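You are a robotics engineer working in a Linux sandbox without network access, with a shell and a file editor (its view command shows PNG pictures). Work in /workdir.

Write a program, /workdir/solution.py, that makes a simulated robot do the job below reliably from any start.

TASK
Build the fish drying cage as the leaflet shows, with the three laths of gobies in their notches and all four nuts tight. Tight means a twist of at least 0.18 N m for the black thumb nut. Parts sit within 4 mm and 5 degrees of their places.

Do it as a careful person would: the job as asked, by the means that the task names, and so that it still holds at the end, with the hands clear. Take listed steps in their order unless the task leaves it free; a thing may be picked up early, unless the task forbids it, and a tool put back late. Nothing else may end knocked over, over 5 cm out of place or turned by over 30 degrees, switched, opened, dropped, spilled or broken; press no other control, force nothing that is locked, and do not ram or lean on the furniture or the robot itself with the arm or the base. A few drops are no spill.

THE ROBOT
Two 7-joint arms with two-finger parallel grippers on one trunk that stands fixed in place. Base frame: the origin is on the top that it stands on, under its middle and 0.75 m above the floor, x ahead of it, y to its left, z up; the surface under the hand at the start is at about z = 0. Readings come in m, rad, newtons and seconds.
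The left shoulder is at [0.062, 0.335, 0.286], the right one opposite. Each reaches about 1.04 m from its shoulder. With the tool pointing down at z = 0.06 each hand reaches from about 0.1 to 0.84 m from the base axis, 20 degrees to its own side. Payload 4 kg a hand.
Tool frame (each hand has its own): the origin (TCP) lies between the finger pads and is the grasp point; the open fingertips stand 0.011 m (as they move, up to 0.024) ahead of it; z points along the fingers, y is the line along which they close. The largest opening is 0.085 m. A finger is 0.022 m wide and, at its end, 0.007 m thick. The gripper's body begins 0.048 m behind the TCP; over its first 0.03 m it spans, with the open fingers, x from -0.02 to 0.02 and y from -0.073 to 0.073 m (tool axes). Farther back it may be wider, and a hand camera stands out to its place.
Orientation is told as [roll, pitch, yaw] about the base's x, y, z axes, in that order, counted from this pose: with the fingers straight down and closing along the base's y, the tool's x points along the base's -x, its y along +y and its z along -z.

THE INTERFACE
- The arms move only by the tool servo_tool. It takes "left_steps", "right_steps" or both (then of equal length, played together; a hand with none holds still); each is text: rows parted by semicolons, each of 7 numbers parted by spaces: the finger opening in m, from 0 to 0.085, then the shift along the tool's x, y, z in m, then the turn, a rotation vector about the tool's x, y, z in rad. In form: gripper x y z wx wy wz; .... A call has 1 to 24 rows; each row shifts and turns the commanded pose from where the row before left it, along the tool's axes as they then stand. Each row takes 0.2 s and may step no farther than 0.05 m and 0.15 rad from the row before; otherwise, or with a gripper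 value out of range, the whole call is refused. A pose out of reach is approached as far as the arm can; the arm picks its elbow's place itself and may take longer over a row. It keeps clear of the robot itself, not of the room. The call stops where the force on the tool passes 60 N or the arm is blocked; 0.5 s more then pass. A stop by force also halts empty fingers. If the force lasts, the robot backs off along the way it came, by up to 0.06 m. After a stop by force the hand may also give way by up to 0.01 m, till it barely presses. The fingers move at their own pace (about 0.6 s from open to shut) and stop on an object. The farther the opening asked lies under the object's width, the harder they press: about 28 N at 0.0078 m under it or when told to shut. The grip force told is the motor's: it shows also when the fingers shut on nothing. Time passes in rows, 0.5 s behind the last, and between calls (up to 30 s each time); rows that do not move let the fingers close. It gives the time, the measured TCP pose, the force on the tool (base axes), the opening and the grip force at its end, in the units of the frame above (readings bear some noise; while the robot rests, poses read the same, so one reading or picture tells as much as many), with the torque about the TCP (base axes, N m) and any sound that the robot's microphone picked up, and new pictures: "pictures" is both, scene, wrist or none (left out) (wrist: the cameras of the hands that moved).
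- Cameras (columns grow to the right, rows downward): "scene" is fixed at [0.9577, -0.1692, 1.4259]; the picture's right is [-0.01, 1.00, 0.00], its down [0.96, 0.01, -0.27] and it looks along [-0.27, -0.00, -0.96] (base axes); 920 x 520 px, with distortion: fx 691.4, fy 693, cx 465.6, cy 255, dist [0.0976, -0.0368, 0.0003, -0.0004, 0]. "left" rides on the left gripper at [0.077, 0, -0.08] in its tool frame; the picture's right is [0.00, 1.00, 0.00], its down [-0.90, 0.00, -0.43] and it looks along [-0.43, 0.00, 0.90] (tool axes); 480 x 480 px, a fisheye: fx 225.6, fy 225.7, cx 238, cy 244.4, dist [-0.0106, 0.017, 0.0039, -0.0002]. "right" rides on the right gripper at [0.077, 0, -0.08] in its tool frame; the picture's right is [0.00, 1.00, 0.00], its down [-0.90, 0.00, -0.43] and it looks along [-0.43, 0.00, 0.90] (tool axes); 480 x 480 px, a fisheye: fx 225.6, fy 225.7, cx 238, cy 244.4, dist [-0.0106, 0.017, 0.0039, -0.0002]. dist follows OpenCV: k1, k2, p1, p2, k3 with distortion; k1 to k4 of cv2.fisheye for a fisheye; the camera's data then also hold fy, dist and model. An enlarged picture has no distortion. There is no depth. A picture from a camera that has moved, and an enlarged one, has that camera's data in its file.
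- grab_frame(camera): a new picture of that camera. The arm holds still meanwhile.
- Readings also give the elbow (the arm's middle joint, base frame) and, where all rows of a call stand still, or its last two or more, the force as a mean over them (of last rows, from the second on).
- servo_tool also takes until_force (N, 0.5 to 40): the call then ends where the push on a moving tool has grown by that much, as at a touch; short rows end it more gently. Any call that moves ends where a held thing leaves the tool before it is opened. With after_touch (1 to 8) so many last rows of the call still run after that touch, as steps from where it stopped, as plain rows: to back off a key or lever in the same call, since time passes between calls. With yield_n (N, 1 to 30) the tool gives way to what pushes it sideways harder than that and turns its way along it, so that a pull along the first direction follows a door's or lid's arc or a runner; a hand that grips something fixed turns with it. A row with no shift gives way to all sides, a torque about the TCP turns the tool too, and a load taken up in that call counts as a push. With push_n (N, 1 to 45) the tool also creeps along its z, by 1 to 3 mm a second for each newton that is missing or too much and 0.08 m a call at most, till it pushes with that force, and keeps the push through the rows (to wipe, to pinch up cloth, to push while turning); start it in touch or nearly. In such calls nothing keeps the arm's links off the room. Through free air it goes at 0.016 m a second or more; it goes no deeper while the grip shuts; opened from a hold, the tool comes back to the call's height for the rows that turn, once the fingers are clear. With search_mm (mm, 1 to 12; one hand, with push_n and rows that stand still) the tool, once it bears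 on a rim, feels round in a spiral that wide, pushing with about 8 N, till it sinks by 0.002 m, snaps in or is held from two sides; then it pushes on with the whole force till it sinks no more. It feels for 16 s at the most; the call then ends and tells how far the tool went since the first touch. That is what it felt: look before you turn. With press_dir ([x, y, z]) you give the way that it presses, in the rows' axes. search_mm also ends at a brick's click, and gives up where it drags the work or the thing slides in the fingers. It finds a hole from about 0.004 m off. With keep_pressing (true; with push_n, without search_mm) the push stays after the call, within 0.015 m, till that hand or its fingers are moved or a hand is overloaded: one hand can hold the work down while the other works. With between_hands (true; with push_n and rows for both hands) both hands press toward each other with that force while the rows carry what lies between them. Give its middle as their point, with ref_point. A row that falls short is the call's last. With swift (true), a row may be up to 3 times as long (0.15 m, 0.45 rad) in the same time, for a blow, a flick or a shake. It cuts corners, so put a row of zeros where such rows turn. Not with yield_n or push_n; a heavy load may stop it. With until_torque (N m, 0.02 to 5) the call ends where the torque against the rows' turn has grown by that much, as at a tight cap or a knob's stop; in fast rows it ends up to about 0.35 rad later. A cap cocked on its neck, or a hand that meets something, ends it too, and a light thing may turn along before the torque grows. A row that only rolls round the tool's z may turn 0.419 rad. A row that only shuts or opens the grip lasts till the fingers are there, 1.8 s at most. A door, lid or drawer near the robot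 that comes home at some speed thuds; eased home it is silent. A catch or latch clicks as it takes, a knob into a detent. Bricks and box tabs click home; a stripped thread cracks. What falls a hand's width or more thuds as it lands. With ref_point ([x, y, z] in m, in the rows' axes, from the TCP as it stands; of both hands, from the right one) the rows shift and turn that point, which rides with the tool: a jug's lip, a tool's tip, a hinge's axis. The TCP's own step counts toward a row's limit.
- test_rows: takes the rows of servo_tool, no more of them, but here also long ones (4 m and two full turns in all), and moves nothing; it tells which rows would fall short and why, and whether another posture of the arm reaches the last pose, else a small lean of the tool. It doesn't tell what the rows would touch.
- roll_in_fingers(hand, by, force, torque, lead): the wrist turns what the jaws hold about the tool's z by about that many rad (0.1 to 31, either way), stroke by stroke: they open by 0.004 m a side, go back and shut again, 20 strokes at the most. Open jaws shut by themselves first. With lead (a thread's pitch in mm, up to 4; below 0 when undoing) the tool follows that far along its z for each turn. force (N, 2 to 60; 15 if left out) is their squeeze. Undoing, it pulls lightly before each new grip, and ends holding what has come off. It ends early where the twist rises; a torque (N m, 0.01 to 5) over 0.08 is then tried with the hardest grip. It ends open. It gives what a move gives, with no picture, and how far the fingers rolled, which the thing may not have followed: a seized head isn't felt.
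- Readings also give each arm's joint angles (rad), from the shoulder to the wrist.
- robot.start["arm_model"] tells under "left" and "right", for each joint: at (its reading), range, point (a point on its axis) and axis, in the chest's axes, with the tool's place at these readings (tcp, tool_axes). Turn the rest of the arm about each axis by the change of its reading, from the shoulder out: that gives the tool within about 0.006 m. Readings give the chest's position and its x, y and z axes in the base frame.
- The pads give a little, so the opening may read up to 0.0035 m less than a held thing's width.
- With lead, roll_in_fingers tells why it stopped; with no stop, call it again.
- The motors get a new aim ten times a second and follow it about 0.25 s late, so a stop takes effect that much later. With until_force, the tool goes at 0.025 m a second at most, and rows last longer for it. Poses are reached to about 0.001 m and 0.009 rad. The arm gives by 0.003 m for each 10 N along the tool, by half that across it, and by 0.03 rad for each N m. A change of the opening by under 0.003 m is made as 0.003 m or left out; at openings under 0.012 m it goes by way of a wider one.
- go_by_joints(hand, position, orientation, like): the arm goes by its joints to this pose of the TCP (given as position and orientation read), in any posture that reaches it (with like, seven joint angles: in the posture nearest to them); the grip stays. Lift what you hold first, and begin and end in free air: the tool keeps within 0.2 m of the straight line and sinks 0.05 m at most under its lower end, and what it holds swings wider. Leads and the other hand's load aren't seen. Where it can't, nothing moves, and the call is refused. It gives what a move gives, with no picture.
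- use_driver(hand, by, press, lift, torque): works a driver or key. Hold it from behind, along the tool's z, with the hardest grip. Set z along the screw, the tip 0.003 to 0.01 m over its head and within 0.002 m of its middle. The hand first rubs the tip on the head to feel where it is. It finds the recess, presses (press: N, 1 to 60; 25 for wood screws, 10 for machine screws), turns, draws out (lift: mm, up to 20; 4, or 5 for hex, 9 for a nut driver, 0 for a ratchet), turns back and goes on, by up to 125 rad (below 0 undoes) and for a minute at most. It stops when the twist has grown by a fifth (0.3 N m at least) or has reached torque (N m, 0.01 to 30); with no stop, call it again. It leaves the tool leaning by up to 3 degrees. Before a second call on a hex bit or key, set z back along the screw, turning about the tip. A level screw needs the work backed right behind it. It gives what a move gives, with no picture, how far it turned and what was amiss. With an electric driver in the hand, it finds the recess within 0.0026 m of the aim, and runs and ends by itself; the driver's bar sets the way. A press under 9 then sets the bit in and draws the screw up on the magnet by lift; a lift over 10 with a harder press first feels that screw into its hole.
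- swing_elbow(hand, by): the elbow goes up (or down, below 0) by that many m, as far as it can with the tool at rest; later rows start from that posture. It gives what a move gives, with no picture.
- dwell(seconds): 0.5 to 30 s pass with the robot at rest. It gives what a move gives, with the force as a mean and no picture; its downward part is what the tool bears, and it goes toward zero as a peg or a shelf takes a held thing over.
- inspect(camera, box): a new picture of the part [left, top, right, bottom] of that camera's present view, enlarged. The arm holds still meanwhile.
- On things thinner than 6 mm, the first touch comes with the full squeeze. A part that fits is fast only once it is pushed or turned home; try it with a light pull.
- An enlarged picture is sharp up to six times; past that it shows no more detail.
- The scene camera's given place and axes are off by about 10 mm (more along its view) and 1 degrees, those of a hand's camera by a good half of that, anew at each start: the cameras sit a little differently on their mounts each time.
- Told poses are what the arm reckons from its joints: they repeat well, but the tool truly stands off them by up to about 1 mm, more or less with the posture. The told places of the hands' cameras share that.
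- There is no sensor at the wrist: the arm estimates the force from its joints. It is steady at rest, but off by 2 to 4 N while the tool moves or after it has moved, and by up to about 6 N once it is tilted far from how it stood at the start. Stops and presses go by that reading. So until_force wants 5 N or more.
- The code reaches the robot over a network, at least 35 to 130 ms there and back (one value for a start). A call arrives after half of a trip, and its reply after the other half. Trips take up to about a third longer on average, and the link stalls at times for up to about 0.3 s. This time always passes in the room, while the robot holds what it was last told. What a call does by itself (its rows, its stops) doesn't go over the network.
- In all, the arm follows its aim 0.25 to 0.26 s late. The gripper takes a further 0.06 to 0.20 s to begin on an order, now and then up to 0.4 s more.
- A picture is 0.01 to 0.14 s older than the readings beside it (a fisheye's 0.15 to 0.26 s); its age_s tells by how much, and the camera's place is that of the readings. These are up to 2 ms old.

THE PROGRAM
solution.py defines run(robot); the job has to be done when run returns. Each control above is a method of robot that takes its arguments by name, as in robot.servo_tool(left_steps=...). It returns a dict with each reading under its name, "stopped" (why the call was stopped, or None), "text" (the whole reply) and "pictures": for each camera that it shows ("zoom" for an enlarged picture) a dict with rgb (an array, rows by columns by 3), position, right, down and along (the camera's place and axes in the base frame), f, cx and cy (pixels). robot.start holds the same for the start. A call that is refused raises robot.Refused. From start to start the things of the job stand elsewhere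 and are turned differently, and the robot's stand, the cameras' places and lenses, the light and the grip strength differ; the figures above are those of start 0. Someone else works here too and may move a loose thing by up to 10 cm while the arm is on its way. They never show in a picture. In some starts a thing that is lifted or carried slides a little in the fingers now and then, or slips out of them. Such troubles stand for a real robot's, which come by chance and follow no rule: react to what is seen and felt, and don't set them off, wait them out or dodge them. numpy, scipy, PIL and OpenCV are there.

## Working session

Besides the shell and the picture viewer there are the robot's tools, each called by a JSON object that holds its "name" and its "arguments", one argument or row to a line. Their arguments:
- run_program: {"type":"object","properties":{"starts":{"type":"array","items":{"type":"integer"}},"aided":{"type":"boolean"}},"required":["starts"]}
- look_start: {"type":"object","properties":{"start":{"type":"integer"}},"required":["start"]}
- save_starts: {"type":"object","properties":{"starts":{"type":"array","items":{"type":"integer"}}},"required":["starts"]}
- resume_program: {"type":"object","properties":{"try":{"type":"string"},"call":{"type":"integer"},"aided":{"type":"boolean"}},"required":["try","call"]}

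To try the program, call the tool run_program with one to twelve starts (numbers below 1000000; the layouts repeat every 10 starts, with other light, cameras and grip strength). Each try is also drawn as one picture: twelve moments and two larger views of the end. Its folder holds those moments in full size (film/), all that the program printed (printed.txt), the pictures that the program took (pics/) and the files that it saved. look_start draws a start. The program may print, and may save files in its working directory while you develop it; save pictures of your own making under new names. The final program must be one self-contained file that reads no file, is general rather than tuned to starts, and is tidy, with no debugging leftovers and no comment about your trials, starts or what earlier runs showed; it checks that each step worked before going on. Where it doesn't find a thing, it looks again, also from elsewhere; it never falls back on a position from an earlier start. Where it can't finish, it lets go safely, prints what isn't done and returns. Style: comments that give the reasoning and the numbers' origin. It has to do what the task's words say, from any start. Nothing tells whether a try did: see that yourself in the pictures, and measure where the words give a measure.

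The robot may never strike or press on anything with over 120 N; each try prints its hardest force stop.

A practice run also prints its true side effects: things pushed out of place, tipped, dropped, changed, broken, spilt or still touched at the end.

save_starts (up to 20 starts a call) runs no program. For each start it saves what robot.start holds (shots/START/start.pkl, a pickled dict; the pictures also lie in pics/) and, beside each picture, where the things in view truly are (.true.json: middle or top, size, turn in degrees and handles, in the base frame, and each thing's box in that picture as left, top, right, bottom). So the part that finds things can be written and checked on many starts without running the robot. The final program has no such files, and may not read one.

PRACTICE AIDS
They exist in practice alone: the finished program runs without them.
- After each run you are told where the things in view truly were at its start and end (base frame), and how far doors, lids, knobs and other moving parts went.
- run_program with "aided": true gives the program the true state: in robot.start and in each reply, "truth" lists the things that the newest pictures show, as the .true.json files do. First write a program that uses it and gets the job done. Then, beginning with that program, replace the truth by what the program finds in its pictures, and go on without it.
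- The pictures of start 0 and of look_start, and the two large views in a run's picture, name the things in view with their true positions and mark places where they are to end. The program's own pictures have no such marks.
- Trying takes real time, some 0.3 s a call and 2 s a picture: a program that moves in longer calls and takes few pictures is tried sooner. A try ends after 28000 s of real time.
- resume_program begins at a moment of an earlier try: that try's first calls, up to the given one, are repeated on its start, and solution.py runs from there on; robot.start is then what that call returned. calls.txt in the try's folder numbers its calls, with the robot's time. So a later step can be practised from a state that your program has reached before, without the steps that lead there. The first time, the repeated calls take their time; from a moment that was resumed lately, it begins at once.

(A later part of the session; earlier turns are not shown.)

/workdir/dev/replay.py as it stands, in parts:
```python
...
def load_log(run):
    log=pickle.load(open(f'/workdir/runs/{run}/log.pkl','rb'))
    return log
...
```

```bash
cd /workdir; cat src/30_vision.py src/40_search.py
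```

```text
# ---------------------------------------------------------------- pictures, and fitting shapes to them

# A hand camera's place in its tool frame (task sheet; 0.445 rad is its tilt toward the fingers).
MOUNT = shift(0.077, 0, -0.0797) @ turn(y=-0.4448) @ turn(z=PI / 2)


def camera_frame(picture):
    axes = np.array([picture["right"], picture["down"], picture["along"]], float).T
    return frame(picture["position"], Rotation.from_matrix(axes).as_matrix())


class View:
    """One picture, the camera that took it and where the hands stood at the time."""

    def __init__(self, picture, camera, hands):
        self.rgb = np.asarray(picture["rgb"])[..., :3].astype(np.float32)
        self.camera, self.hands, self.stance = camera, hands, hands.get(camera.parent)
        self.focal = np.array([picture["f"], picture.get("fy", picture["f"])])
        self.centre = np.array([picture["cx"], picture["cy"]])
        self.fisheye = picture["dist"] if picture.get("model") == "fisheye" else None

    def eye(self):
        return self.camera.place(self)

    def project(self, points):
        """Pixels of points given in the base frame."""
        x, y, z = apply(inverse(self.eye()), np.atleast_2d(points)).T
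        if self.fisheye is None:
            scale = 1 / np.maximum(z, 1e-6)
        else:
            r = np.hypot(x, y) + 1e-12
            angle = np.arctan2(r, z)
            scale = angle * np.polyval([*self.fisheye[::-1], 1], angle ** 2) / r
        return self.centre + self.focal * np.c_[x, y] * scale[:, None]

    def inside(self, pixels, margin=5):
        height, width = self.rgb.shape[:2]
        ok = ((pixels > margin) & (pixels < (width - 1 - margin, height - 1 - margin))).all(1)
        if self.fisheye is not None:  # the lens lights a circle a little wider than the picture
            ok &= np.linalg.norm(pixels - self.centre, axis=1) < 0.51 * width - margin
        return ok

    def colours(self, pixels):
        pixels = pixels.astype(np.float32)
        return cv2.remap(self.rgb, pixels[..., 0], pixels[..., 1], cv2.INTER_LINEAR, borderMode=cv2.BORDER_REPLICATE)

    def hidden(self, points, bodies):
        """Which points have a box of one of the bodies between them and the camera."""
        eye = self.eye()[:3, 3]
        covered = np.zeros(len(points), bool)
        length = np.linalg.norm(points - eye, axis=1)
        for body in bodies:
            shape, to_body = body.chain(self)[-1].shape, inverse(body.place(self))
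            start, lens = apply(to_body, points), apply(to_body, eye)
            ray = unit(lens - start) + 1e-9
            near = np.flatnonzero(~covered & (np.linalg.norm(np.cross(shape.middle - start, ray), axis=1) < shape.reach))
            # The boxes are shrunk by 0.4 mm, so that a body does not hide its own edges.
            a = (shape.boxes[:, 0] + 0.4 * MM - start[near, None]) / ray[near, None]
            b = (shape.boxes[:, 1] - 0.4 * MM - start[near, None]) / ray[near, None]
            enter, leave = np.minimum(a, b).max(2), np.maximum(a, b).min(2)
            covered[near] = ((enter < leave) & (leave > 0.8 * MM) & (enter < length[near, None])).any(1)
        return covered


class Contour:
    """The visible edge points of one body in one view, and the picture's edge strength across each."""

    STEP = 0.5  # pixels between the readings across an edge

    def __init__(self, view, body, blockers):
        self.view, self.body = view, body
        shape, T, eye = body.chain(view)[-1].shape, body.place(view), view.eye()[:3, 3]
        core = shape.points - shape.radius[:, None] * (shape.face_a + shape.face_b)
        sight = unit(apply(inverse(T), eye) - core)
        facing = np.c_[(shape.face_a * sight).sum(1), (shape.face_b * sight).sum(1)]
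        # A rounded edge shows where the line of sight grazes it or, with both faces in view, in its middle.
        middle, grazed = unit(shape.face_a + shape.face_b), unit(np.cross(shape.tangent, sight))
        grazed[(grazed * middle).sum(1) < 0] *= -1
        crease = facing.min(1) > 0
        points = apply(T, core + shape.radius[:, None] * np.where(crease[:, None], middle, grazed))
        pixels = view.project(points)
        along = (view.project(points + 0.1 * MM * shape.tangent @ T[:3, :3].T) - pixels) * 10
        stride = np.ceil(3 / (np.linalg.norm(along, axis=1) + 0.01))  # one point in 3 pixels is enough
        keep = np.flatnonzero(((facing.max(1) > 0.05) | ~middle.any(1)) & view.inside(pixels) & (shape.rank % stride == 0))
        keep = keep[~view.hidden(points[keep], blockers)]
        self.points, self.pixels, self.crease = points[keep], pixels[keep], crease[keep]
        self.along = unit(along[keep])
        self.across = np.c_[self.along[:, 1], -self.along[:, 0]]
        # How many pixels an edge moves across itself for each metre that it moves along x, y and z.
        self.gain = np.array([((view.project(self.points + 0.1 * MM * axis) - self.pixels) * self.across).sum(1)
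                              for axis in np.eye(3)]).T / (0.1 * MM)
        self.scale = np.linalg.norm(self.gain, axis=1)
        # The points of one edge share their error (shading, blur), so an edge counts as 8 points at most;
        # a crease between two faces of one colour is less sure than an outline.
        crowd = np.bincount(shape.edge_id[keep], minlength=1)[shape.edge_id[keep]]
        self.weight = np.minimum(1, 8 / np.maximum(crowd, 1)) * np.where(self.crease, 0.3, 1.0)

    def __len__(self):
        return len(self.points)

    def strength(self, span):
        """Offsets across the edges (pixels), and the colour gradient there (grey levels a pixel)."""
        offsets = np.arange(-np.ceil(span) - 3, np.ceil(span) + 3.1, self.STEP)
        track = self.pixels[:, None] + offsets[:, None] * self.across[:, None]
        colours = sum(self.view.colours(track + k * self.along[:, None]) for k in (-2, -1, 0, 1, 2)) / 5
        gradient = gaussian_filter1d(colours, 0.9 / self.STEP, axis=1, order=1, mode="nearest") / self.STEP
        return offsets, np.linalg.norm(gradient, axis=2)

    def nearest_edges(self, doubt):
        """For each point the likeliest edge within about doubt (m): its offset in pixels and its strength."""
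        spread = np.clip(doubt * self.scale, 0.9, 25)
        offsets, g = self.strength(2.5 * spread.max())
        before, here, after = g[:, 2:-4], g[:, 3:-3], g[:, 4:-2]
        odds = (here >= before) * (here > after) * np.sqrt(here) * np.exp(-0.5 * (offsets[3:-3] / spread[:, None]) ** 2)
        i, j = np.arange(len(g)), odds.argmax(1)
        bend = np.minimum(before[i, j] - 2 * here[i, j] + after[i, j], -1e-6)
        offset = offsets[3:-3][j] + self.STEP * 0.5 * (before[i, j] - after[i, j]) / bend
        return offset, here[i, j] * (odds[i, j] > 0.05)

    def sensitivity(self, link):
        """Pixels across each edge for a small shift and turn of one frame, along and about its own axes."""
        for owner, sign in ((self.body, 1), (self.view.camera, -1)):
            T = np.eye(4)
            for part in owner.chain(self.view):
                T = T @ part.pose
                if part is link:
                    yield sign * np.c_[self.gain @ T[:3, :3], np.cross(self.points - T[:3, 3], self.gain) @ T[:3, :3]]

    def jacobian(self, links):
        return np.hstack([sum(self.sensitivity(link), np.zeros((len(self), 6))) for link in links])


FAINT = 2.5  # grey levels a pixel; grain and soft shadows stay below this


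def contours(views, bodies, blockers):
    found = (Contour(view, body, blockers) for view in views for body in bodies)
    return [c for c in found if len(c) > 3]


def fit(views, bodies, freedom, blockers, doubts=(1.0, 0.5, 0.3)):
    """Moves frames until the bodies' edges lie on the pictures' edges.

    freedom gives for each frame how far it may be off (mm and mrad, along and about its own axes); doubts
    (mm) is how far from their expected place edges are sought, round by round.
    """
    links = list(freedom)
    first = [link.pose for link in links]
    stiffness = 1 / (np.concatenate([freedom[link] for link in links]) * MM + 1e-7) ** 2
    for doubt in doubts:
        rows = []
        for c in contours(views, bodies, blockers):
            offset, strength = c.nearest_edges(doubt * MM)
            # An edge is good to half a pixel and a shape to 0.15 mm.
            error = np.hypot(0.5, max(0.15, 0.3 * doubt) * MM * c.scale)
            weight = c.weight * np.clip(strength / FAINT - 1, 0, 1)
            rows.append(np.c_[c.jacobian(links) / error[:, None], offset / error, weight])
        if not rows:
            return
        table = np.vstack(rows)
        J, offset, weight = table[:, :-2], table[:, -2], table[:, -1]
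        moved = np.concatenate([untwist(inverse(a) @ link.pose) for a, link in zip(first, links)])
        step = np.zeros(len(moved))
        for tolerance in (3, 2, 1.5, 1, 1, 1):  # reweighting lets wrong matches drop out
            w = weight / (1 + ((offset - J @ step) / tolerance) ** 2)
            step = np.linalg.solve(J.T @ (w[:, None] * J) + np.diag(stiffness), J.T @ (w * offset) - stiffness * moved)
        for link, part in zip(links, step.reshape(-1, 6)):
            link.pose = link.pose @ twist(part)


def sweep(views, bodies, link, spans, blockers, step=0.7):
    """Tries a whole grid of poses of one frame and takes the best: it can't be caught by a nearby wrong edge.

    spans (mm and mrad) bound the grid, and step (mm) is about how far the edges move from one try to the next.
    """
    found = contours(views, bodies, blockers)
    if not found:
        return
    J = np.vstack([c.jacobian([link]) for c in found])
    scale = np.concatenate([c.scale for c in found])
    weight = np.concatenate([np.sqrt(c.weight) for c in found])
    spans = np.array(spans) * MM
    travel = spans * np.percentile(np.abs(J) / scale[:, None], 85, axis=0)
    counts = np.minimum(np.ceil(travel / (step * MM)), 16).astype(int)
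    grid = np.array(list(itertools.product(*(np.arange(-n, n + 1) * s / max(n, 1) for n, s in zip(counts, spans)))))
    reach = min((np.abs(J) @ spans).max(), 150)
    tables = []
    for c in found:
        g = np.clip(c.strength(reach)[1] / FAINT - 1, 0, 3) / 3
        g = maximum_filter1d(g, max(1, int(step * MM * np.median(c.scale) / c.STEP)), axis=1)
        tables.append(g - gaussian_filter1d(g, 4 * MM * np.median(c.scale) / c.STEP, axis=1))  # no gain from clutter
    table = np.vstack(tables)
    some = np.arange(0, len(J), int(np.ceil(len(J) / (600 if len(grid) < 1e5 else 250))))
    middle, scores = table.shape[1] // 2, []
    for chunk in np.array_split(grid, len(grid) // 2000 + 1):
        index = np.clip(np.rint(chunk @ J[some].T / Contour.STEP) + middle, 0, 2 * middle).astype(int)
        scores.append(table[some, index] @ weight[some])
    link.pose = link.pose @ twist(grid[np.concatenate(scores).argmax()])


def agreement(views, body, blockers):
    """The share of a body's visible outline that has an edge within 0.5 mm (or 1 pixel), and its point count."""
    hits = total = count = 0
    for c in contours(views, [body], blockers):
        offset, strength = c.nearest_edges(0.3 * MM)
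        weight = np.sqrt(c.weight)
        hits += weight @ ((np.abs(offset) < np.maximum(1.0, 0.5 * MM * c.scale)) & (strength > FAINT))
        total += weight.sum()
        count += len(c)
    return hits / max(total, 1e-9), count


def refit(views, body, link, spans, freedom, blockers, gain):
    """Fits a frame where it should be, and again after a sweep through the spans; returns the agreement.

    The swept pose is kept only if it agrees better by gain, since one viewpoint leaves depth vague.
    """
    first, results = link.pose, []
    for far in (False, True):
        link.pose = first
        if far:
            sweep(views, [body], link, spans, blockers, step=1.2)
        fit(views, [body], {link: freedom}, blockers, (1.0, 0.7, 0.5, 0.3))
        results.append((agreement(views, body, blockers)[0], link.pose))
    note("   refit %.2f %.2f" % (results[0][0], results[1][0]), *(untwist(inverse(first) @ T) * 1e3 for _, T in results))  # DEBUG
    share, link.pose = results[int(results[1][0] > results[0][0] + gain)]
    return share


# ---------------------------------------------------------------- finding parts

# Rough colours of the top faces as ranges of warmth, (red - blue) / (red + blue), and of brightness. The
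# ranges are wide because every camera has its own cast; the edges tell the rest.
WOOD, PALE, BLACK = ((0.09, 1), (30, 255)), ((-0.25, 0.13), (100, 255)), ((-0.25, 0.22), (0, 130))
SYMMETRY = {"nut": 0, "post": 2 * PI}  # the turn after which a top face looks the same; else half a turn


def top_outline(kind, rest):
    """The edge points and directions of the largest face that looks up when the part rests in this pose."""
    shape = SHAPES[kind]
    points, tangent = apply(rest, shape.points), shape.tangent @ rest[:3, :3].T
    faces = [face @ rest[:3, :3].T for face in (shape.face_a, shape.face_b)]
    up = np.maximum(faces[0][:, 2], faces[1][:, 2]) > 0.9
    levels = np.rint(points[:, 2] / MM)
    values, counts = np.unique(levels[up], return_counts=True)
    level = values[counts >= 0.8 * counts.max()].max()
    keep = up & (levels == level)
    inward = -np.where(faces[0][:, 2:] > 0.9, faces[1], faces[0])
    return points[keep], tangent[keep], inward[keep]


def coloured(kind, rgb):
    warmth, brightness = (rgb[..., 0] - rgb[..., 2]) / (rgb[..., 0] + rgb[..., 2] + 1), rgb.mean(-1)
    (cold, warm), (dark, bright) = {"roof": PALE, "nut": BLACK}.get(kind, WOOD)
    return (cold <= warmth) & (warmth <= warm) & (dark <= brightness) & (brightness <= bright)


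def edge_field(flat, faint):
    """Edges as complex numbers of size up to 1 with twice their angle, so that their sign plays no part.

    flat holds the logarithms of the colours; gradients under faint fade out.
    """
    gradient = cv2.Sobel(flat, -1, 1, 0) / 8 + 1j * cv2.Sobel(flat, -1, 0, 1) / 8
    return (gradient ** 2).sum(2) / ((np.abs(gradient) ** 2).sum(2) + faint ** 2)


def edge_map(views, xs, ys, z, blockers):
    """The views' edges laid on a level plane and averaged: only edges that lie in that plane add up."""
    def plane(every):
        x, y = np.meshgrid(xs[::every], ys[::every])
        return np.stack([x, y, 0 * x + z], -1)

    size, pitch = (len(xs), len(ys)), xs[1] - xs[0]
    total, weights = np.zeros(size[::-1], np.complex64), np.zeros(size[::-1], np.float32)
    fine, coarse = plane(1), plane(4)
    for view in views:
        spots, eye = coarse.reshape(-1, 3), view.eye()[:3, 3]
        steepness = np.clip(unit(eye - spots)[:, 2], 0, 1)
        weight = steepness ** 3 * (steepness > 0.5) * view.inside(view.project(spots)) * ~view.hidden(spots, blockers)
        weight = cv2.resize(cv2.erode(weight.reshape(coarse.shape[:2]).astype(np.float32), None), size)
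        flat = np.log(view.colours(view.project(fine.reshape(-1, 3)).reshape(*size[::-1], 2)) + 20)
        total += weight * edge_field(cv2.GaussianBlur(flat, None, 0.8), 0.06)  # a step of about 10 % in brightness
        weights += weight
    return total / (weights + 0.3)


def proposals(views, kind, rest, area, count, blockers):
    """The poses within an area (low and high x, y) where the outline of a part's top matches best."""
    points, tangent, _ = top_outline(kind, rest)
    radius = np.linalg.norm(points[:, :2], axis=1).max()
    pitch = 3 * MM if kind in ("base", "roof") else 1.5 * MM if radius < 0.03 else 2 * MM
    border = int(radius / pitch) + 2
    xs, ys = (np.arange(low - border * pitch, high + border * pitch, pitch) for low, high in zip(*area))
    edges = edge_map(views, xs, ys, points[0, 2], blockers)
    planes = np.ascontiguousarray(edges.real), np.ascontiguousarray(edges.imag)
    some = np.linspace(0, len(points) - 1, 44).astype(int)
    places, normals = points[some, :2] @ (1, 1j) / pitch, -(tangent[some, :2] @ (1, 1j)) ** 2
    height, width = len(ys) - 2 * border, len(xs) - 2 * border
    best, best_yaw = np.full((height, width), -1, np.float32), np.zeros((height, width), np.float32)
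    period = SYMMETRY.get(kind, PI) if rest[2, 2] > 0.9 else 2 * PI
    for yaw in np.arange(0, period + 1e-6, 1.8 * pitch / radius):
        score = np.zeros_like(best)
        for place, normal in zip(np.round(places * np.exp(1j * yaw)), normals * np.exp(2j * yaw) / len(some)):
            row, column = border + int(place.imag), border + int(place.real)
            for part, share in zip(planes, (normal.real, normal.imag)):
                cv2.scaleAdd(part[row:row + height, column:column + width], float(share), score, score)
        best_yaw[score > best] = yaw
        best = np.maximum(best, score)
    found = []
    for _ in range(count):
        row, column = np.unravel_index(best.argmax(), best.shape)
        yaw = float(best_yaw[row, column])
        if best[row, column] > 0.2:  # a part scores 0.5 to 0.8, a bare top 0
            found.append(shift(xs[column + border], ys[row + border]) @ turn(z=yaw) @ rest)
        reach = np.ptp(points[:, :2], axis=0) / 2 / pitch + 5
        cv2.ellipse(best, (int(column), int(row)), tuple(int(r) for r in reach), np.degrees(yaw), 0, 360, -1, -1)
    return found


def looks_right(views, body, blockers):
    """Whether the face that looks up has the colour of that kind of part."""
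    T = body.place()
    points, _, inward = top_outline(body.kind, T)
    points = (points + 2.5 * MM * inward)[::5]
    colours = []
    for view in views:
        pixels = view.project(points)
        pixels = pixels[view.inside(pixels) & ~view.hidden(points, blockers)]
        if len(pixels):
            colours.append(view.colours(pixels[None])[0])
    if not colours:
        return False
    red, green, blue = np.vstack(colours).T
    measured = np.percentile((red - blue) / (red + blue + 1), 70), np.median(red + green + blue) / 3
    ranges = {"roof": PALE, "nut": BLACK}.get(body.kind, WOOD)
    return all(low <= value <= high for value, (low, high) in zip(measured, ranges))


def overlap(a, b, margin=0.0):
    """Whether any box of one body reaches into a box of the other, by the separating axis test."""
    T = inverse(a.place()) @ b.place()
    if np.linalg.norm(apply(T, b.shape.middle) - a.shape.middle) > a.shape.reach + b.shape.reach + margin:
        return False
    own, other = np.eye(3), T[:3, :3].T
    axes = np.vstack([own, other, np.cross(own[:, None], other[None]).reshape(-1, 3)])
    axes = unit(axes[np.linalg.norm(axes, axis=1) > 0.05])
    spread_a = np.ptp(a.shape.boxes, axis=1) / 2 @ np.abs(own @ axes.T)
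    spread_b = np.ptp(b.shape.boxes, axis=1) / 2 @ np.abs(other @ axes.T)
    apart = (a.shape.boxes.mean(1) @ axes.T)[:, None] - (apply(T, b.shape.boxes.mean(1)) @ axes.T)[None]
    return bool((np.abs(apart) < spread_a[:, None] + spread_b[None] + margin).all(2).any())


def standing(body):
    """Whether a part is the right way up, to within the 0.3 rad that a panel can lean in its stand."""
    return body.place()[2, 2] > 0.95


def play_of(body, slide, spin, lift=0.0, tilt=0.0):
    """Bounds for a resting part's pose (mm and mrad), in level axes; a standing panel leans in its stand."""
    bounds = np.array([slide, slide, lift, tilt, tilt, spin], float)
    if body.kind == "nut" and abs(body.place()[2, 2]) > 0.95:
        bounds[5] = 0
    if "panel" in body.kind and standing(body):
        bounds[[1, 3]] = 2 * slide, 20 if lift else 45 * slide
    return bounds


SURE = 0.62  # a part agrees with 0.7 to 0.95 of its outline where it is, and with under 0.6 elsewhere


def lay_on(views, body, blockers, slide):
    """Fits a resting part that is known to within slide (mm); returns how well it then agrees."""
    spin = 30 * slide if body.kind == "post" and standing(body) else min(slide / body.shape.reach, 100)
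    height, results = body.pose[2, 3], []
    for _ in range(3):  # a sweep holds only for small moves, so it is repeated from its result
        body.pose = raised(body.pose, height - body.pose[2, 3])
        level = Body("frame", shift(*body.pose[:3, 3]) @ turn(z=heading(body.pose)))
        body.attach(level)
        sweep(views, [body], level, play_of(body, slide, spin), blockers, step=max(0.7, slide / 4))
        fit(views, [body], {level: play_of(body, slide, spin, 0.5, 3)}, blockers, (1.5, 1.0, 0.7, 0.5, 0.3))
        body.attach(None)
        share, count = agreement(views, body, blockers)
        results.append((share * (count >= 15), body.pose))
        if not 0.4 < share < 0.9:
            break
    share, body.pose = max(results, key=lambda result: result[0])
    return share


def still_there(views, body, blockers):
    """False only if enough of a part's place is in view and nothing like it is within 3 mm."""
    twin = Body(body.kind, body.place())
    blockers = [twin] + [other for other in blockers if other is not body]
    share, count = agreement(views, twin, blockers)
    note("   there %.2f" % share, count)  # DEBUG
    return count < 25 or share > 0.5 or lay_on(views, twin, blockers, 3) > 0.5


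def find(views, kind, rest, area, count, known):
    """Up to count parts of a kind, best first, that stand clear of the known bodies."""
    hands = [body for body in known if body.kind == "hand"]
    rated = []
    for pose in proposals(views, kind, rest, area, count + 5, hands):
        body = Part(kind, pose)
        if looks_right(views, body, known) and not any(overlap(body, other, -2 * MM) for other in known):
            share = lay_on(views, body, known + [body], 5)
            note("     ", kind, body.pose[:3, 3] * 1e3, round(share, 2))  # DEBUG
            rated.append((share, body))
    found = []
    for share, body in sorted(rated, key=lambda entry: -entry[0]):
        if share > SURE and len(found) < count and not any(overlap(body, other, -1 * MM) for other in known + found):
            found.append(body)
    return found
```

```bash
cd /workdir/dev; cat nuts.py lab.py; python3 nuts.py 020 | head -120
```

```text
# at each nut peck: believed offset from the seat, true offset from the rod (post middle), height
from lab import *
import re,glob
for f in sorted(glob.glob('/workdir/runs/'+sys.argv[1]+'*/notes.txt')):
    run=f.split('/')[-2]; log=load_log(run); kind=None
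    ends=[x for r in log[-60:] for x in (r[2].get('truth') or []) if 'nut' in x['name'] and x['centre'][2]>0.17]
    for l in open(f):
        m=re.search(r'#(\d+) pick (.*?) (left|right)',l)
        if m:
            kind=m.group(2); hand=m.group(3)
            if kind=='nut': print('\n',run[9:],m.group(1),hand[0],end=': ')
        m=re.search(r'#(\d+) +peck (\w+) \[(.*?)\]',l)
        if m and kind=='nut':
            i=int(m.group(1)); b=np.array(re.findall(r'-?[\d.]+',m.group(3)),float); p=np.array(log[i][2][hand+'_position']); T=log[i+1][2].get('truth') or []
            n=[x for x in T if 'nut' in x['name'] and np.linalg.norm(np.array(x['centre'])-p)<0.04]
            posts=[x for j in range(i-8,i+3) for x in log[j][2].get('truth') or [] if 'post' in x['name'] and np.linalg.norm((np.array(x['centre'])-p)[:2])<0.02]
            if n and posts: d=(np.array(n[0]['centre'])-posts[-1]['centre'])*1e3; print('(%.1f %.1f z%.0f|%.0f)'%(d[0],d[1],n[0]['centre'][2]*1e3-194,b[2]),end=' ')
            else: print('(? %.0f)'%b[2],end=' ')
"""dev: load the current sources, a state and the views of a run"""
import sys; sys.path.insert(0,'/workdir/dev')
from replay import *
import importlib.util, os
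def module(path="/workdir/solution.py"):
    spec=importlib.util.spec_from_file_location("S",path); S=importlib.util.module_from_spec(spec); spec.loader.exec_module(S)
    S.SHOW=lambda *a:None; S.SNAP=lambda *a:None
    return S
def job_at(S,run,n,first=None,last=None):
    """the job as of state n, and the views of calls first..last"""
    rp=Replay(run); job=S.Job(rp); S._load(job,pickle.load(open(f'/workdir/runs/{run}/state{n:04d}.pkl','rb')))
    V={}; rig=job.rig
    if first:
        rp.i=first-3
        for name,k,r in rp.log[first-2:last+1]:
            if "refused" in r: rp.i+=1; continue
            r=rig.call(name,**k)
            if name in("grab_frame","inspect") and k["camera"]!="scene" and rp.i>=first:
                V[rp.i]=rig.view(rig.hands[k["camera"]=="right"],list(r["pictures"].values())[0])
    return job,V

 24 631 r: (0.0 1.0 z-2|-3) (1.0 0.0 z-1|-2) (2.0 1.0 z0|-1) (0.0 1.0 z-6|-7) 
 24 697 r: (0.0 -1.0 z-7|-7) 
 24 744 r: 
 24 806 r: (0.0 -1.0 z-8|-8) 
 24 845 r: (1.0 1.0 z-2|-3) (2.0 1.0 z-1|-2) (3.0 0.0 z-1|-2) (1.0 2.0 z-1|-2) (1.0 0.0 z-2|-3) (2.0 2.0 z0|-1) (1.0 0.0 z-8|-9) 
 28 662 r: (1.0 1.0 z0|-1) (1.0 0.0 z-1|-2) (1.0 1.0 z-1|-2) (0.0 1.0 z-1|-2) (1.0 0.0 z-7|-8) 
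 28 746 r: (0.0 1.0 z-7|-8) 
 28 786 r: (1.0 1.0 z-1|-3) (0.0 0.0 z-6|-8) 
 28 842 r: (1.0 2.0 z-1|-2) (2.0 2.0 z-1|-2) (2.0 3.0 z0|-1) (0.0 2.0 z-1|-2) (1.0 1.0 z-7|-8) 
 31 633 l: (0.0 0.0 z-1|-2) (1.0 0.0 z-1|-2) (3.0 0.0 z0|-1) (0.0 0.0 z-6|-7) 
 31 705 r: (0.0 0.0 z-8|-8) 
 31 745 l: (1.0 -1.0 z-1|-2) (1.0 -1.0 z-1|-2) (1.0 -1.0 z-1|-2) (0.0 0.0 z-7|-8) 
 31 813 r: (1.0 0.0 z-8|-8) 
 32 668 l: (0.0 1.0 z-7|-8) 
 32 707 r: (0.0 0.0 z-7|-8) 
 32 750 l: (1.0 0.0 z-1|-4) (1.0 0.0 z-2|-4) 
 32 798 r: (1.0 1.0 z-6|-8) 
 40 682 r: (1.0 0.0 z-5|-8) 
 40 723 r: (0.0 0.0 z-7|-8) 
 40 763 r: (0.0 1.0 z-7|-8) 
 40 799 r: (1.0 1.0 z-2|-3) (0.0 1.0 z-8|-9) 
 49 620 r: (1.0 -1.0 z-1|-3) (1.0 -1.0 z-2|-3) (3.0 -1.0 z0|-2) (0.0 1.0 z-1|-3) (1.0 -1.0 z-1|-3) (2.0 1.0 z0|-2) (0.0 -1.0 z-6|-8) 
 49 733 r: (1.0 -1.0 z-1|-2) (1.0 0.0 z-2|-3) (3.0 0.0 z0|-1) (0.0 -1.0 z-7|-8) 
 49 806 r: (1.0 0.0 z-1|-1) (1.0 -1.0 z-1|-2) (2.0 -1.0 z0|-0) (0.0 0.0 z-1|-2) (1.0 -1.0 z-1|-2) (0.0 0.0 z-1|-1) (0.0 -1.0 z-2|-2) (3.0 -1.0 z0|-0) (1.0 2.0 z0|-1) (0.0 -1.0 z-8|-9) 
 49 940 r: (0.0 -1.0 z-7|-8) 
 52 699 l: (0.0 0.0 z-5|-7) 
 52 740 r: (0.0 2.0 z-1|-2) (0.0 1.0 z-7|-8) 
 52 796 l: (1.0 0.0 z-1|-3) (1.0 -1.0 z-1|-3) (2.0 -1.0 z0|-2) (0.0 1.0 z-6|-8) 
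 52 868 r: (0.0 1.0 z-1|-5) (0.0 1.0 z-2|-3) (2.0 1.0 z0|-1) (-1.0 2.0 z-1|-2) (1.0 0.0 z-1|-2) (0.0 3.0 z0|-1) (0.0 1.0 z-6|-7) 
 63 750 r: (1.0 0.0 z-1|-2) (0.0 0.0 z-1|-2) (1.0 0.0 z-1|-2) (0.0 0.0 z-1|-2) (0.0 -1.0 z-8|-9) 
 63 833 r: (0.0 0.0 z-7|-8) 
 63 872 r: (0.0 1.0 z-1|-2) (-1.0 0.0 z-7|-8) 
 63 919 r: (0.0 1.0 z-2|-3) (0.0 2.0 z-1|-2) (1.0 2.0 z-1|-2) (0.0 0.0 z-7|-8) 
 64 639 r: (2.0 0.0 z0|-2) (1.0 1.0 z-1|-2) (3.0 0.0 z0|-1) (1.0 0.0 z-1|-2) (1.0 -2.0 z0|-1) (1.0 2.0 z-1|-2) (0.0 1.0 z-6|-7) 
 64 753 r: (1.0 0.0 z-2|-3) (1.0 0.0 z-6|-8) 
 64 801 r: (1.0 0.0 z-1|-2) (1.0 2.0 z-1|-2) (3.0 2.0 z0|-1) (0.0 2.0 z-1|-2) (1.0 0.0 z-1|-2) (1.0 2.0 z-1|-2) (0.0 0.0 z-8|-9) 
 64 913 r: (1.0 1.0 z-1|-2) (0.0 1.0 z-2|-3) (3.0 1.0 z0|-1) (-1.0 1.0 z-7|-8) 
 81 653 l: (1.0 -1.0 z-8|-9) 
 81 699 r: (1.0 -1.0 z-7|-7) 
 81 744 l: (0.0 -1.0 z-8|-9) 
 81 787 r: (1.0 0.0 z-7|-8) 
 90 679 r: (1.0 0.0 z-8|-9) 
 90 715 r: (0.0 0.0 z-8|-9) 
 90 753 r: (1.0 0.0 z-8|-9) 
 90 795 r: (1.0 1.0 z-6|-8) 
 99 652 r: 
 99 718 r: (0.0 0.0 z-8|-9) 
 99 755 r: (1.0 0.0 z-7|-9) 
 99 799 r: (2.0 0.0 z0|-4) (1.0 -1.0 z-1|-2) (2.0 0.0 z0|-2) (0.0 1.0 z-6|-8) 
```

```bash
cd /workdir/dev; grep -l "search" ../runs/*/calls.txt | head; cat replay.py; python3 - <<'E'
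from lab import *
log=load_log('020_start49')
for i in range(625,640):
    r=log[i][2]
    print(i,log[i][0],r.get('right_position'),r.get('right_orientation'))
    if i in(633,634):
        for x in r.get('truth') or []: print('    ',x)
E
sed -n '/#620 pick/,/#733 pick/p' ../runs/020_start49/notes.txt | cut -c1-170 | head -60
```

```text
"""dev: load logs, replay them, draw overlays"""
import sys, pickle, importlib, cv2, numpy as np, glob
sys.path.insert(0,'/workdir/dev')
def load_log(run):
    log=pickle.load(open(f'/workdir/runs/{run}/log.pkl','rb'))
    return log
def unpack(r):
    r=dict(r)
    if r.get("pictures"): r["pictures"]={c:dict(p,rgb=cv2.imdecode(p["rgb"],1)) for c,p in r["pictures"].items()}
    return r
class End(BaseException): pass
class Replay:
    class Refused(Exception): pass
    def __init__(s,run,stop=None):
        s.log=load_log(run); s.start=unpack(s.log[0][2]); s.i=0; s.stop=stop
    def __getattr__(s,name):
        def g(**k):
            s.i+=1
            if s.i>=len(s.log) or (s.stop and s.i>s.stop): raise End(f"end at {s.i}")
            n,kk,r=s.log[s.i]
            if n!=name: raise End(f"diverged at {s.i}: {name} vs {n}")
            if "refused" in r: raise s.Refused(r["refused"])
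            return unpack(r)
        return g
def views_of(S,run,stop=None):
    """all views of a log, with a rig"""
    log=load_log(run); rp=Replay(run); rig=S.Rig(rp); V=[]
    for n,k,r in log[1:stop]:
        if "refused" in r: rp.i+=1; continue
        r=rig.call(n,**k)
        if n in("grab_frame","inspect") and k["camera"]!="scene":
            h=rig.hands[k["camera"]=="right"]; v=rig.view(h,list(r["pictures"].values())[0]); v.index=rp.i; V.append(v)
    return rig,V
def draw(S,view,bodies,blockers,up=1.5,label=""):
    im=cv2.resize(view.rgb.astype(np.uint8),None,fx=up,fy=up,interpolation=cv2.INTER_CUBIC)
    for c in S.contours([view],bodies,blockers):
        off,st=c.nearest_edges(0.3e-3); ok=(np.abs(off)<np.maximum(1,0.5e-3*c.scale))&(st>S.FAINT)
        for u,cr,o in zip(c.pixels,c.crease,ok):
            cv2.circle(im,tuple(int(a) for a in np.round(((u+.5)*up-.5)*16)),14,((0,255,0) if not cr else (0,200,255)) if o else (255,0,0),-1,cv2.LINE_AA,4)
    cv2.putText(im,label,(4,16),0,.5,(255,0,255),1)
    return im
def sheet(ims,out,cols=3):
    ims=list(ims); h=max(i.shape[0] for i in ims); w=max(i.shape[1] for i in ims)
    ims=[np.pad(i,((0,h-i.shape[0]),(0,w-i.shape[1]),(0,0))) for i in ims]
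    while len(ims)%cols: ims.append(ims[0]*0)
    cv2.imwrite(out,np.vstack([np.hstack(ims[i:i+cols]) for i in range(0,len(ims),cols)])[...,::-1])
625 servo_tool [0.6685, -0.2796, 0.0357] [-0.005, -0.003, 3.136]
626 grab_frame None None
627 inspect None None
628 servo_tool [0.6685, -0.2797, 0.0705] [-0.005, -0.003, 3.136]
629 servo_tool [0.4072, -0.0746, 0.2605] [-0.004, 0.002, -2.358]
630 grab_frame None None
631 inspect None None
632 servo_tool [0.4077, -0.0741, 0.2248] [-0.004, 0.002, -2.36]
633 grab_frame None None
     {'name': 'grooved post', 'centre': [0.538, -0.274, 0.096], 'size': [0.024, 0.024, 0.135], 'yaw': 89.0, 'tilt': 0, 'foot_top_z': [0.028, 0.163]}
     {'name': 'grooved post', 'centre': [0.537, -0.074, 0.096], 'size': [0.024, 0.024, 0.135], 'yaw': 180.0, 'tilt': 0, 'foot_top_z': [0.028, 0.163]}
     {'name': 'grooved post', 'centre': [0.408, -0.274, 0.096], 'size': [0.024, 0.024, 0.135], 'yaw': -1.0, 'tilt': 0, 'foot_top_z': [0.028, 0.163]}
     {'name': 'grooved post', 'centre': [0.408, -0.074, 0.096], 'size': [0.024, 0.024, 0.135], 'yaw': -90.0, 'tilt': 0, 'foot_top_z': [0.028, 0.163]}
     {'name': 'long gauze panel', 'centre': [0.408, -0.175, 0.095], 'size': [0.186, 0.006, 0.133], 'yaw': -90.0, 'tilt': 0, 'foot_top_z': [0.028, 0.161]}
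     {'name': 'long gauze panel', 'centre': [0.538, -0.174, 0.095], 'size': [0.186, 0.006, 0.133], 'yaw': -90.0, 'tilt': 0, 'foot_top_z': [0.028, 0.161]}
     {'name': 'short gauze panel', 'centre': [0.472, -0.074, 0.095], 'size': [0.116, 0.006, 0.133], 'yaw': -180.0, 'tilt': 0, 'foot_top_z': [0.028, 0.161]}
     {'name': 'short gauze panel', 'centre': [0.473, -0.274, 0.095], 'size': [0.116, 0.006, 0.133], 'yaw': 180.0, 'tilt': 0, 'foot_top_z': [0.028, 0.161]}
     {'name': 'lath of gobies', 'centre': [0.472, -0.175, 0.107], 'size': [0.025, 0.148, 0.106], 'yaw': -90.0, 'tilt': 0, 'foot_top_z': [0.054, 0.16]}
     {'name': 'lath of gobies', 'centre': [0.473, -0.23, 0.107], 'size': [0.025, 0.148, 0.106], 'yaw': 90.0, 'tilt': 0, 'foot_top_z': [0.054, 0.16]}
     {'name': 'lath of gobies', 'centre': [0.472, -0.12, 0.107], 'size': [0.025, 0.148, 0.106], 'yaw': -90.0, 'tilt': 0, 'foot_top_z': [0.054, 0.16]}
     {'name': 'cage roof', 'centre': [0.474, -0.174, 0.18], 'size': [0.244, 0.174, 0.033], 'yaw': 90.0, 'tilt': 0, 'foot_top_z': [0.163, 0.196]}
     {'name': 'black thumb nut', 'centre': [0.409, -0.074, 0.205], 'size': [0.028, 0.028, 0.016], 'yaw': 135.0, 'tilt': 0, 'foot_top_z': [0.197, 0.213]}
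     {'name': 'black thumb nut', 'centre': [0.67, -0.21, 0.016], 'size': [0.028, 0.028, 0.016], 'yaw': 90.0, 'tilt': 0, 'foot_top_z': [0.008, 0.024]}
     {'name': 'black thumb nut', 'centre': [0.67, -0.14, 0.016], 'size': [0.028, 0.028, 0.016], 'yaw': 90.0, 'tilt': 0, 'foot_top_z': [0.008, 0.024]}
     {'name': 'black thumb nut', 'centre': [0.67, -0.07, 0.016], 'size': [0.028, 0.028, 0.016], 'yaw': 90.0, 'tilt': 0, 'foot_top_z': [0.008, 0.024]}
634 inspect None None
     {'name': 'grooved post', 'centre': [0.538, -0.274, 0.096], 'size': [0.024, 0.024, 0.135], 'yaw': 89.0, 'tilt': 0, 'foot_top_z': [0.028, 0.163]}
     {'name': 'grooved post', 'centre': [0.537, -0.074, 0.096], 'size': [0.024, 0.024, 0.135], 'yaw': 180.0, 'tilt': 0, 'foot_top_z': [0.028, 0.163]}
     {'name': 'grooved post', 'centre': [0.408, -0.274, 0.096], 'size': [0.024, 0.024, 0.135], 'yaw': -1.0, 'tilt': 0, 'foot_top_z': [0.028, 0.163]}
     {'name': 'grooved post', 'centre': [0.408, -0.074, 0.096], 'size': [0.024, 0.024, 0.135], 'yaw': -90.0, 'tilt': 0, 'foot_top_z': [0.028, 0.163]}
     {'name': 'long gauze panel', 'centre': [0.408, -0.175, 0.095], 'size': [0.186, 0.006, 0.133], 'yaw': -90.0, 'tilt': 0, 'foot_top_z': [0.028, 0.161]}
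     {'name': 'long gauze panel', 'centre': [0.538, -0.174, 0.095], 'size': [0.186, 0.006, 0.133], 'yaw': -90.0, 'tilt': 0, 'foot_top_z': [0.028, 0.161]}
     {'name': 'short gauze panel', 'centre': [0.472, -0.074, 0.095], 'size': [0.116, 0.006, 0.133], 'yaw': -180.0, 'tilt': 0, 'foot_top_z': [0.028, 0.161]}
     {'name': 'short gauze panel', 'centre': [0.473, -0.274, 0.095], 'size': [0.116, 0.006, 0.133], 'yaw': 180.0, 'tilt': 0, 'foot_top_z': [0.028, 0.161]}
     {'name': 'lath of gobies', 'centre': [0.472, -0.175, 0.107], 'size': [0.025, 0.148, 0.106], 'yaw': -90.0, 'tilt': 0, 'foot_top_z': [0.054, 0.16]}
     {'name': 'lath of gobies', 'centre': [0.473, -0.23, 0.107], 'size': [0.025, 0.148, 0.106], 'yaw': 90.0, 'tilt': 0, 'foot_top_z': [0.054, 0.16]}
     {'name': 'lath of gobies', 'centre': [0.472, -0.12, 0.107], 'size': [0.025, 0.148, 0.106], 'yaw': -90.0, 'tilt': 0, 'foot_top_z': [0.054, 0.16]}
     {'name': 'cage roof', 'centre': [0.474, -0.174, 0.18], 'size': [0.244, 0.174, 0.033], 'yaw': 90.0, 'tilt': 0, 'foot_top_z': [0.163, 0.196]}
     {'name': 'black thumb nut', 'centre': [0.409, -0.074, 0.205], 'size': [0.028, 0.028, 0.016], 'yaw': 135.0, 'tilt': 0, 'foot_top_z': [0.197, 0.213]}
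     {'name': 'black thumb nut', 'centre': [0.67, -0.21, 0.016], 'size': [0.028, 0.028, 0.016], 'yaw': 90.0, 'tilt': 0, 'foot_top_z': [0.008, 0.024]}
     {'name': 'black thumb nut', 'centre': [0.67, -0.14, 0.016], 'size': [0.028, 0.028, 0.016], 'yaw': 90.0, 'tilt': 0, 'foot_top_z': [0.008, 0.024]}
     {'name': 'black thumb nut', 'centre': [0.67, -0.07, 0.016], 'size': [0.028, 0.028, 0.016], 'yaw': 90.0, 'tilt': 0, 'foot_top_z': [0.008, 0.024]}
635 grab_frame None None
636 servo_tool [0.4077, -0.0741, 0.2249] [-0.004, 0.002, -2.351]
637 grab_frame None None
638 servo_tool [0.4078, -0.0758, 0.2248] [-0.004, 0.002, -2.351]
639 grab_frame None None
#620 pick nut right share 0.85 moved [-0.6 -0.4  0.2  0.1  0.1  0. ] [ 669.4 -279.7    7.7]
   miss [-1.1 -0.4 -0.6  3.2 -4.5  5.2]
   there 0.75 62
   opening 28.1 31.9 [ 1.9 -0.6  2.3]
   refit 0.84 0.84 [ 0.3  0.1  0.   0.  -0.   0. ] [ 0.3  0.1  0.   0.  -0.   0. ]
#627    held share 0.84 [1.  0.  0.5 0.  2.7 0. ] -> [1.2 0.1 0.5 0.  2.7 0. ]
   refit 0.86 0.86 [-0.1 -0.   0.1  0.  -0.2  0. ] [-0.1 -0.   0.1  0.  -0.2  0. ]
   refit 0.86 0.86 [-0.1 -0.   0.1  0.1 -0.2  0. ] [-0.1 -0.   0.1  0.1 -0.2  0. ]
#631 far share 0.86 [1.1 0.  0.7 0.1 2.3 0. ] [-0.2  0.1  1.4]
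   base 0.80 [ 473.3 -173.6   28.6] 1572
   base 0.80 [ 473.2 -173.8   28.6] 1573
   miss [ 0.7  0.6  1.1  0.9 -0.8 -5.1]
   miss [ 1.   0.4  0.9  0.6 -0.4  3.7]
   miss [-0.3 -0.5  0.9  0.5 -1.1  3.8]
   call 640 servo_tool STOP stopped in row 9 (right hand): touch | t: 805.5
#640    peck True [-0.2 -0.9 -2.7  1.6 -2.9  3.4] [-1.8 -0.6  2.7]
   refit 0.87 0.87 [-0.   0.   0.1 -0.  -0.2  0. ] [-0.   0.   0.1 -0.  -0.2  0. ]
   refit 0.86 0.86 [-0.   0.   0.   0.  -0.1  0. ] [-0.   0.   0.   0.  -0.1  0. ]
   refit 0.87 0.87 [-0.  -0.   0.   0.1 -0.2  0. ] [-0.  -0.   0.   0.1 -0.2  0. ]
   refit 0.87 0.87 [-0.  -0.   0.   0.1 -0.1  0. ] [-0.  -0.   0.   0.1 -0.1  0. ]
   base 0.80 [ 473.1 -173.9   28.6] 1573
   miss [-1.2 -0.4  0.1  0.9  0.3  3.4]
   miss [-1.2 -0.4  0.1  0.9  0.4  3.5]
   miss [ 0.4  0.7 -0.1  1.1  0.1  3.5]
   miss [-0.6 -0.3  0.   0.7 -0.3  3.4]
   call 653 servo_tool STOP stopped in row 10 (right hand): touch | t: 815.1
#653    peck True [-0.5 -0.6 -3.2  1.8 -2.3  3. ] [-0.4  0.5  1.7]
   refit 0.86 0.86 [-0.   0.   0.   0.  -0.1  0. ] [-0.   0.   0.   0.  -0.1  0. ]
   refit 0.85 0.85 [-0.  -0.   0.   0.1 -0.1  0. ] [-0.  -0.   0.   0.1 -0.1  0. ]
   refit 0.87 0.87 [ 0.  -0.  -0.   0.1 -0.1  0. ] [ 0.  -0.  -0.   0.1 -0.1  0. ]
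   refit 0.87 0.87 [ 0.   0.  -0.   0.1 -0.1  0. ] [ 0.   0.  -0.   0.1 -0.1  0. ]
   base 0.79 [ 473.3 -173.9   28.6] 1574
   miss [-2.1  0.3  0.3  1.3  9.5 11. ]
   miss [ 0.1  0.8 -0.   2.1 -4.9  2.8]
   miss [-0.8  0.6 -0.   2.1 -4.9  2.9]
   miss [ 0.1 -0.8 -0.2  2.  -5.1  2.8]
   call 666 servo_tool STOP stopped in row 9 (right hand): touch | t: 824.6
#666    peck True [ 1.2 -1.9 -1.5  2.1 -6.9  2. ] [-0.8 -0.1  1.5]
   refit 0.86 0.86 [-0.   0.   0.   0.1 -0.1  0. ] [-0.   0.   0.   0.1 -0.1  0. ]
   refit 0.86 0.86 [-0.   0.   0.   0.1 -0.1  0. ] [-0.   0.   0.   0.1 -0.1  0. ]
   refit 0.86 0.86 [-0.  -0.   0.   0.1 -0.1  0. ] [-0.  -0.   0.   0.1 -0.1  0. ]
   refit 0.86 0.86 [-0.  -0.   0.   0.1 -0.1  0. ] [-0.  -0.   0.   0.1 -0.1  0. ]
   base 0.81 [ 473.2 -173.8   28.6] 1573
   miss [  1.   -2.8   0.2  -2.8 -10.2   3. ]
   miss [ 0.8 -0.5  0.2 -3.2  3.   2.8]
   miss [ 0.2  0.5 -0.1 -3.4  3.1  2.3]
   call 677 servo_tool STOP stopped in row 9 (right hand): touch | t: 832.8
#677    peck True [-0.4  1.  -2.6 -3.7  2.5  3. ] [-1.1 -0.5  2.4]
   refit 0.86 0.86 [ 0.   0.  -0.   0.  -0.1  0. ] [ 0.   0.  -0.   0.  -0.1  0. ]
   refit 0.86 0.86 [ 0.   0.  -0.   0.1 -0.1  0. ] [ 0.   0.  -0.   0.1 -0.1  0. ]
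   refit 0.88 0.88 [-0.  -0.  -0.   0.1 -0.1  0. ] [-0.  -0.  -0.   0.1 -0.1  0. ]
   refit 0.88 0.88 [-0.  -0.   0.   0.1 -0.1  0. ] [-0.  -0.   0.   0.1 -0.1  0. ]
   base 0.80 [ 473.2 -174.1   28.5] 1573
   miss [ 0.4  3.2 -0.1 -2.8  3.4  3.1]
   miss [ 0.1  0.2  0.   3.   3.6 -2.4]
   call 686 servo_tool STOP stopped in row 9 (right hand): touch | t: 839.9
#686    peck True [-0.7 -0.9 -2.7  3.7  2.9 -1.7] [-1.1 -0.6  2.4]
   refit 0.86 0.86 [-0.   0.   0.   0.  -0.1  0. ] [-0.   0.   0.   0.  -0.1  0. ]
   refit 0.86 0.86 [-0.   0.   0.   0.1 -0.1  0. ] [-0.   0.   0.   0.1 -0.1  0. ]
   refit 0.87 0.87 [ 0.  -0.  -0.   0.1 -0.1  0. ] [ 0.  -0.  -0.   0.1 -0.1  0. ]
```

```bash
cd /workdir/dev; cat exp_nut.py exp_job.py ed.py; grep "== state" ../runs/020_start49/notes.txt | tail -16; grep "== state" ../runs/020_start64/notes.txt | tail -14;  head -5 ../runs/020_start49/calls.txt; ls ../runs | head -30 | tr '\n' ' '
```

```text
def _x(robot):
    global SURE
    job = Job(robot); rig, b = job.rig, job.bench
    b.survey(); SURE = 0.3
    L, R = rig.hands
    nut = min(b.of_kind("nut"), key=lambda p: p.pose[1, 3])
    g = min((g for g, _ in grasps("nut")), key=lambda g: abs(wrap(heading(nut.pose @ g))))
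    plan = Plan(R, nut, g, None, None)
    job.park(L)
    for k in range(2):
        p = choose(b, [sorted(b.of_kind("post"), key=lambda p: -p.pose[0, 3] * 100 + p.pose[1, 3] * 10)[0] if 0 else min([q for q in b.of_kind("post") if q.pose[0, 3] > .58], key=lambda q: q.pose[1, 3])], [s for s in job.steps[0] if not s.part]); job.pick(p); job.put(p)
    job.pick(plan)
    job.travel(R, looking_down(0.5, -0.12, 0.36, PI / 2))
    rig.zoom(R, apply(nut.place(), (0, 0, .008)), 20 * MM)
    for z, tilt in ((0.30, 1.3), (0.22, 1.5)):
        T = shift(0.5, 0.0, z) @ turn(x=-tilt) @ turn(z=PI / 2) @ DOWN
        print(L.posture_for(T))
        print(rig.move(L, shift(y=0.15) @ raised(T, 0.33 - z), T, rest=3))
        rig.look(L); v = rig.zoom(L, apply(nut.place(), (0, 0, .008)), 20 * MM)
        job.show([v], [nut], "side")
        if z == 0.30: rig.move(R, raised(R.aim, 0.06), rest=3); rig.look(R); rig.look(L); job.show([rig.zoom(L, apply(nut.place(), (0, 0, .008)), 20 * MM)], [nut], "side")
        break
run = _wrap(_x)
run=_wrap(run)
def sub(path,a,b,n=1):
    path='/workdir/src/'+path if '/' not in path else path
    s=open(path).read(); assert s.count(a)>=1,(path,a); open(path,'w').write(s.replace(a,b) if n==0 else s.replace(a,b,n))
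== state 539 t 694.7 square
== state 547 t 703.8 square
== state 555 t 713.2 fill
== state 604 t 764.6 inspect
== state 614 t 769.6 fill
== state 721 t 1071.6 inspect
== state 727 t 1077.2 fill
== state 794 t 1335.9 inspect
== state 800 t 1341.3 fill
== state 925 t 1626.1 inspect
== state 934 t 1638.0 fill
== state 972 t 1874.1 inspect
== state 978 t 1879.6 tighten
== state 996 t 1941.9 tighten
== state 1014 t 1991.9 tighten
== state 1032 t 2021.9 tighten
== state 572 t 749.1 fill
== state 623 t 804.3 inspect
== state 633 t 809.6 fill
== state 741 t 1107.3 inspect
== state 747 t 1112.8 fill
== state 787 t 1363.5 inspect
== state 795 t 1371.3 fill
== state 901 t 1652.6 inspect
== state 907 t 1657.8 fill
== state 968 t 1908.7 inspect
== state 974 t 1915.2 tighten
== state 992 t 1946.1 tighten
== state 1010 t 1978.2 tighten
== state 1028 t 2010.6 tighten
1 1.6 s servo_tool
2 9.6 s go_by_joints
3 18.3 s go_by_joints
4 20.5 s servo_tool
5 20.6 s grab_frame
002_start6 003_start6 005_start0 006_start0 007_start0 008_start0 008_start1 008_start13 008_start14 008_start2 008_start27 008_start3 008_start4 008_start5 008_start6 008_start8 008_start9 009_start0 009_start1 010_start0 010_start1 011_start0 011_start2 011_start3 011_start4 012_start0 013_start0 014_start20 014_start21 014_start22 
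```

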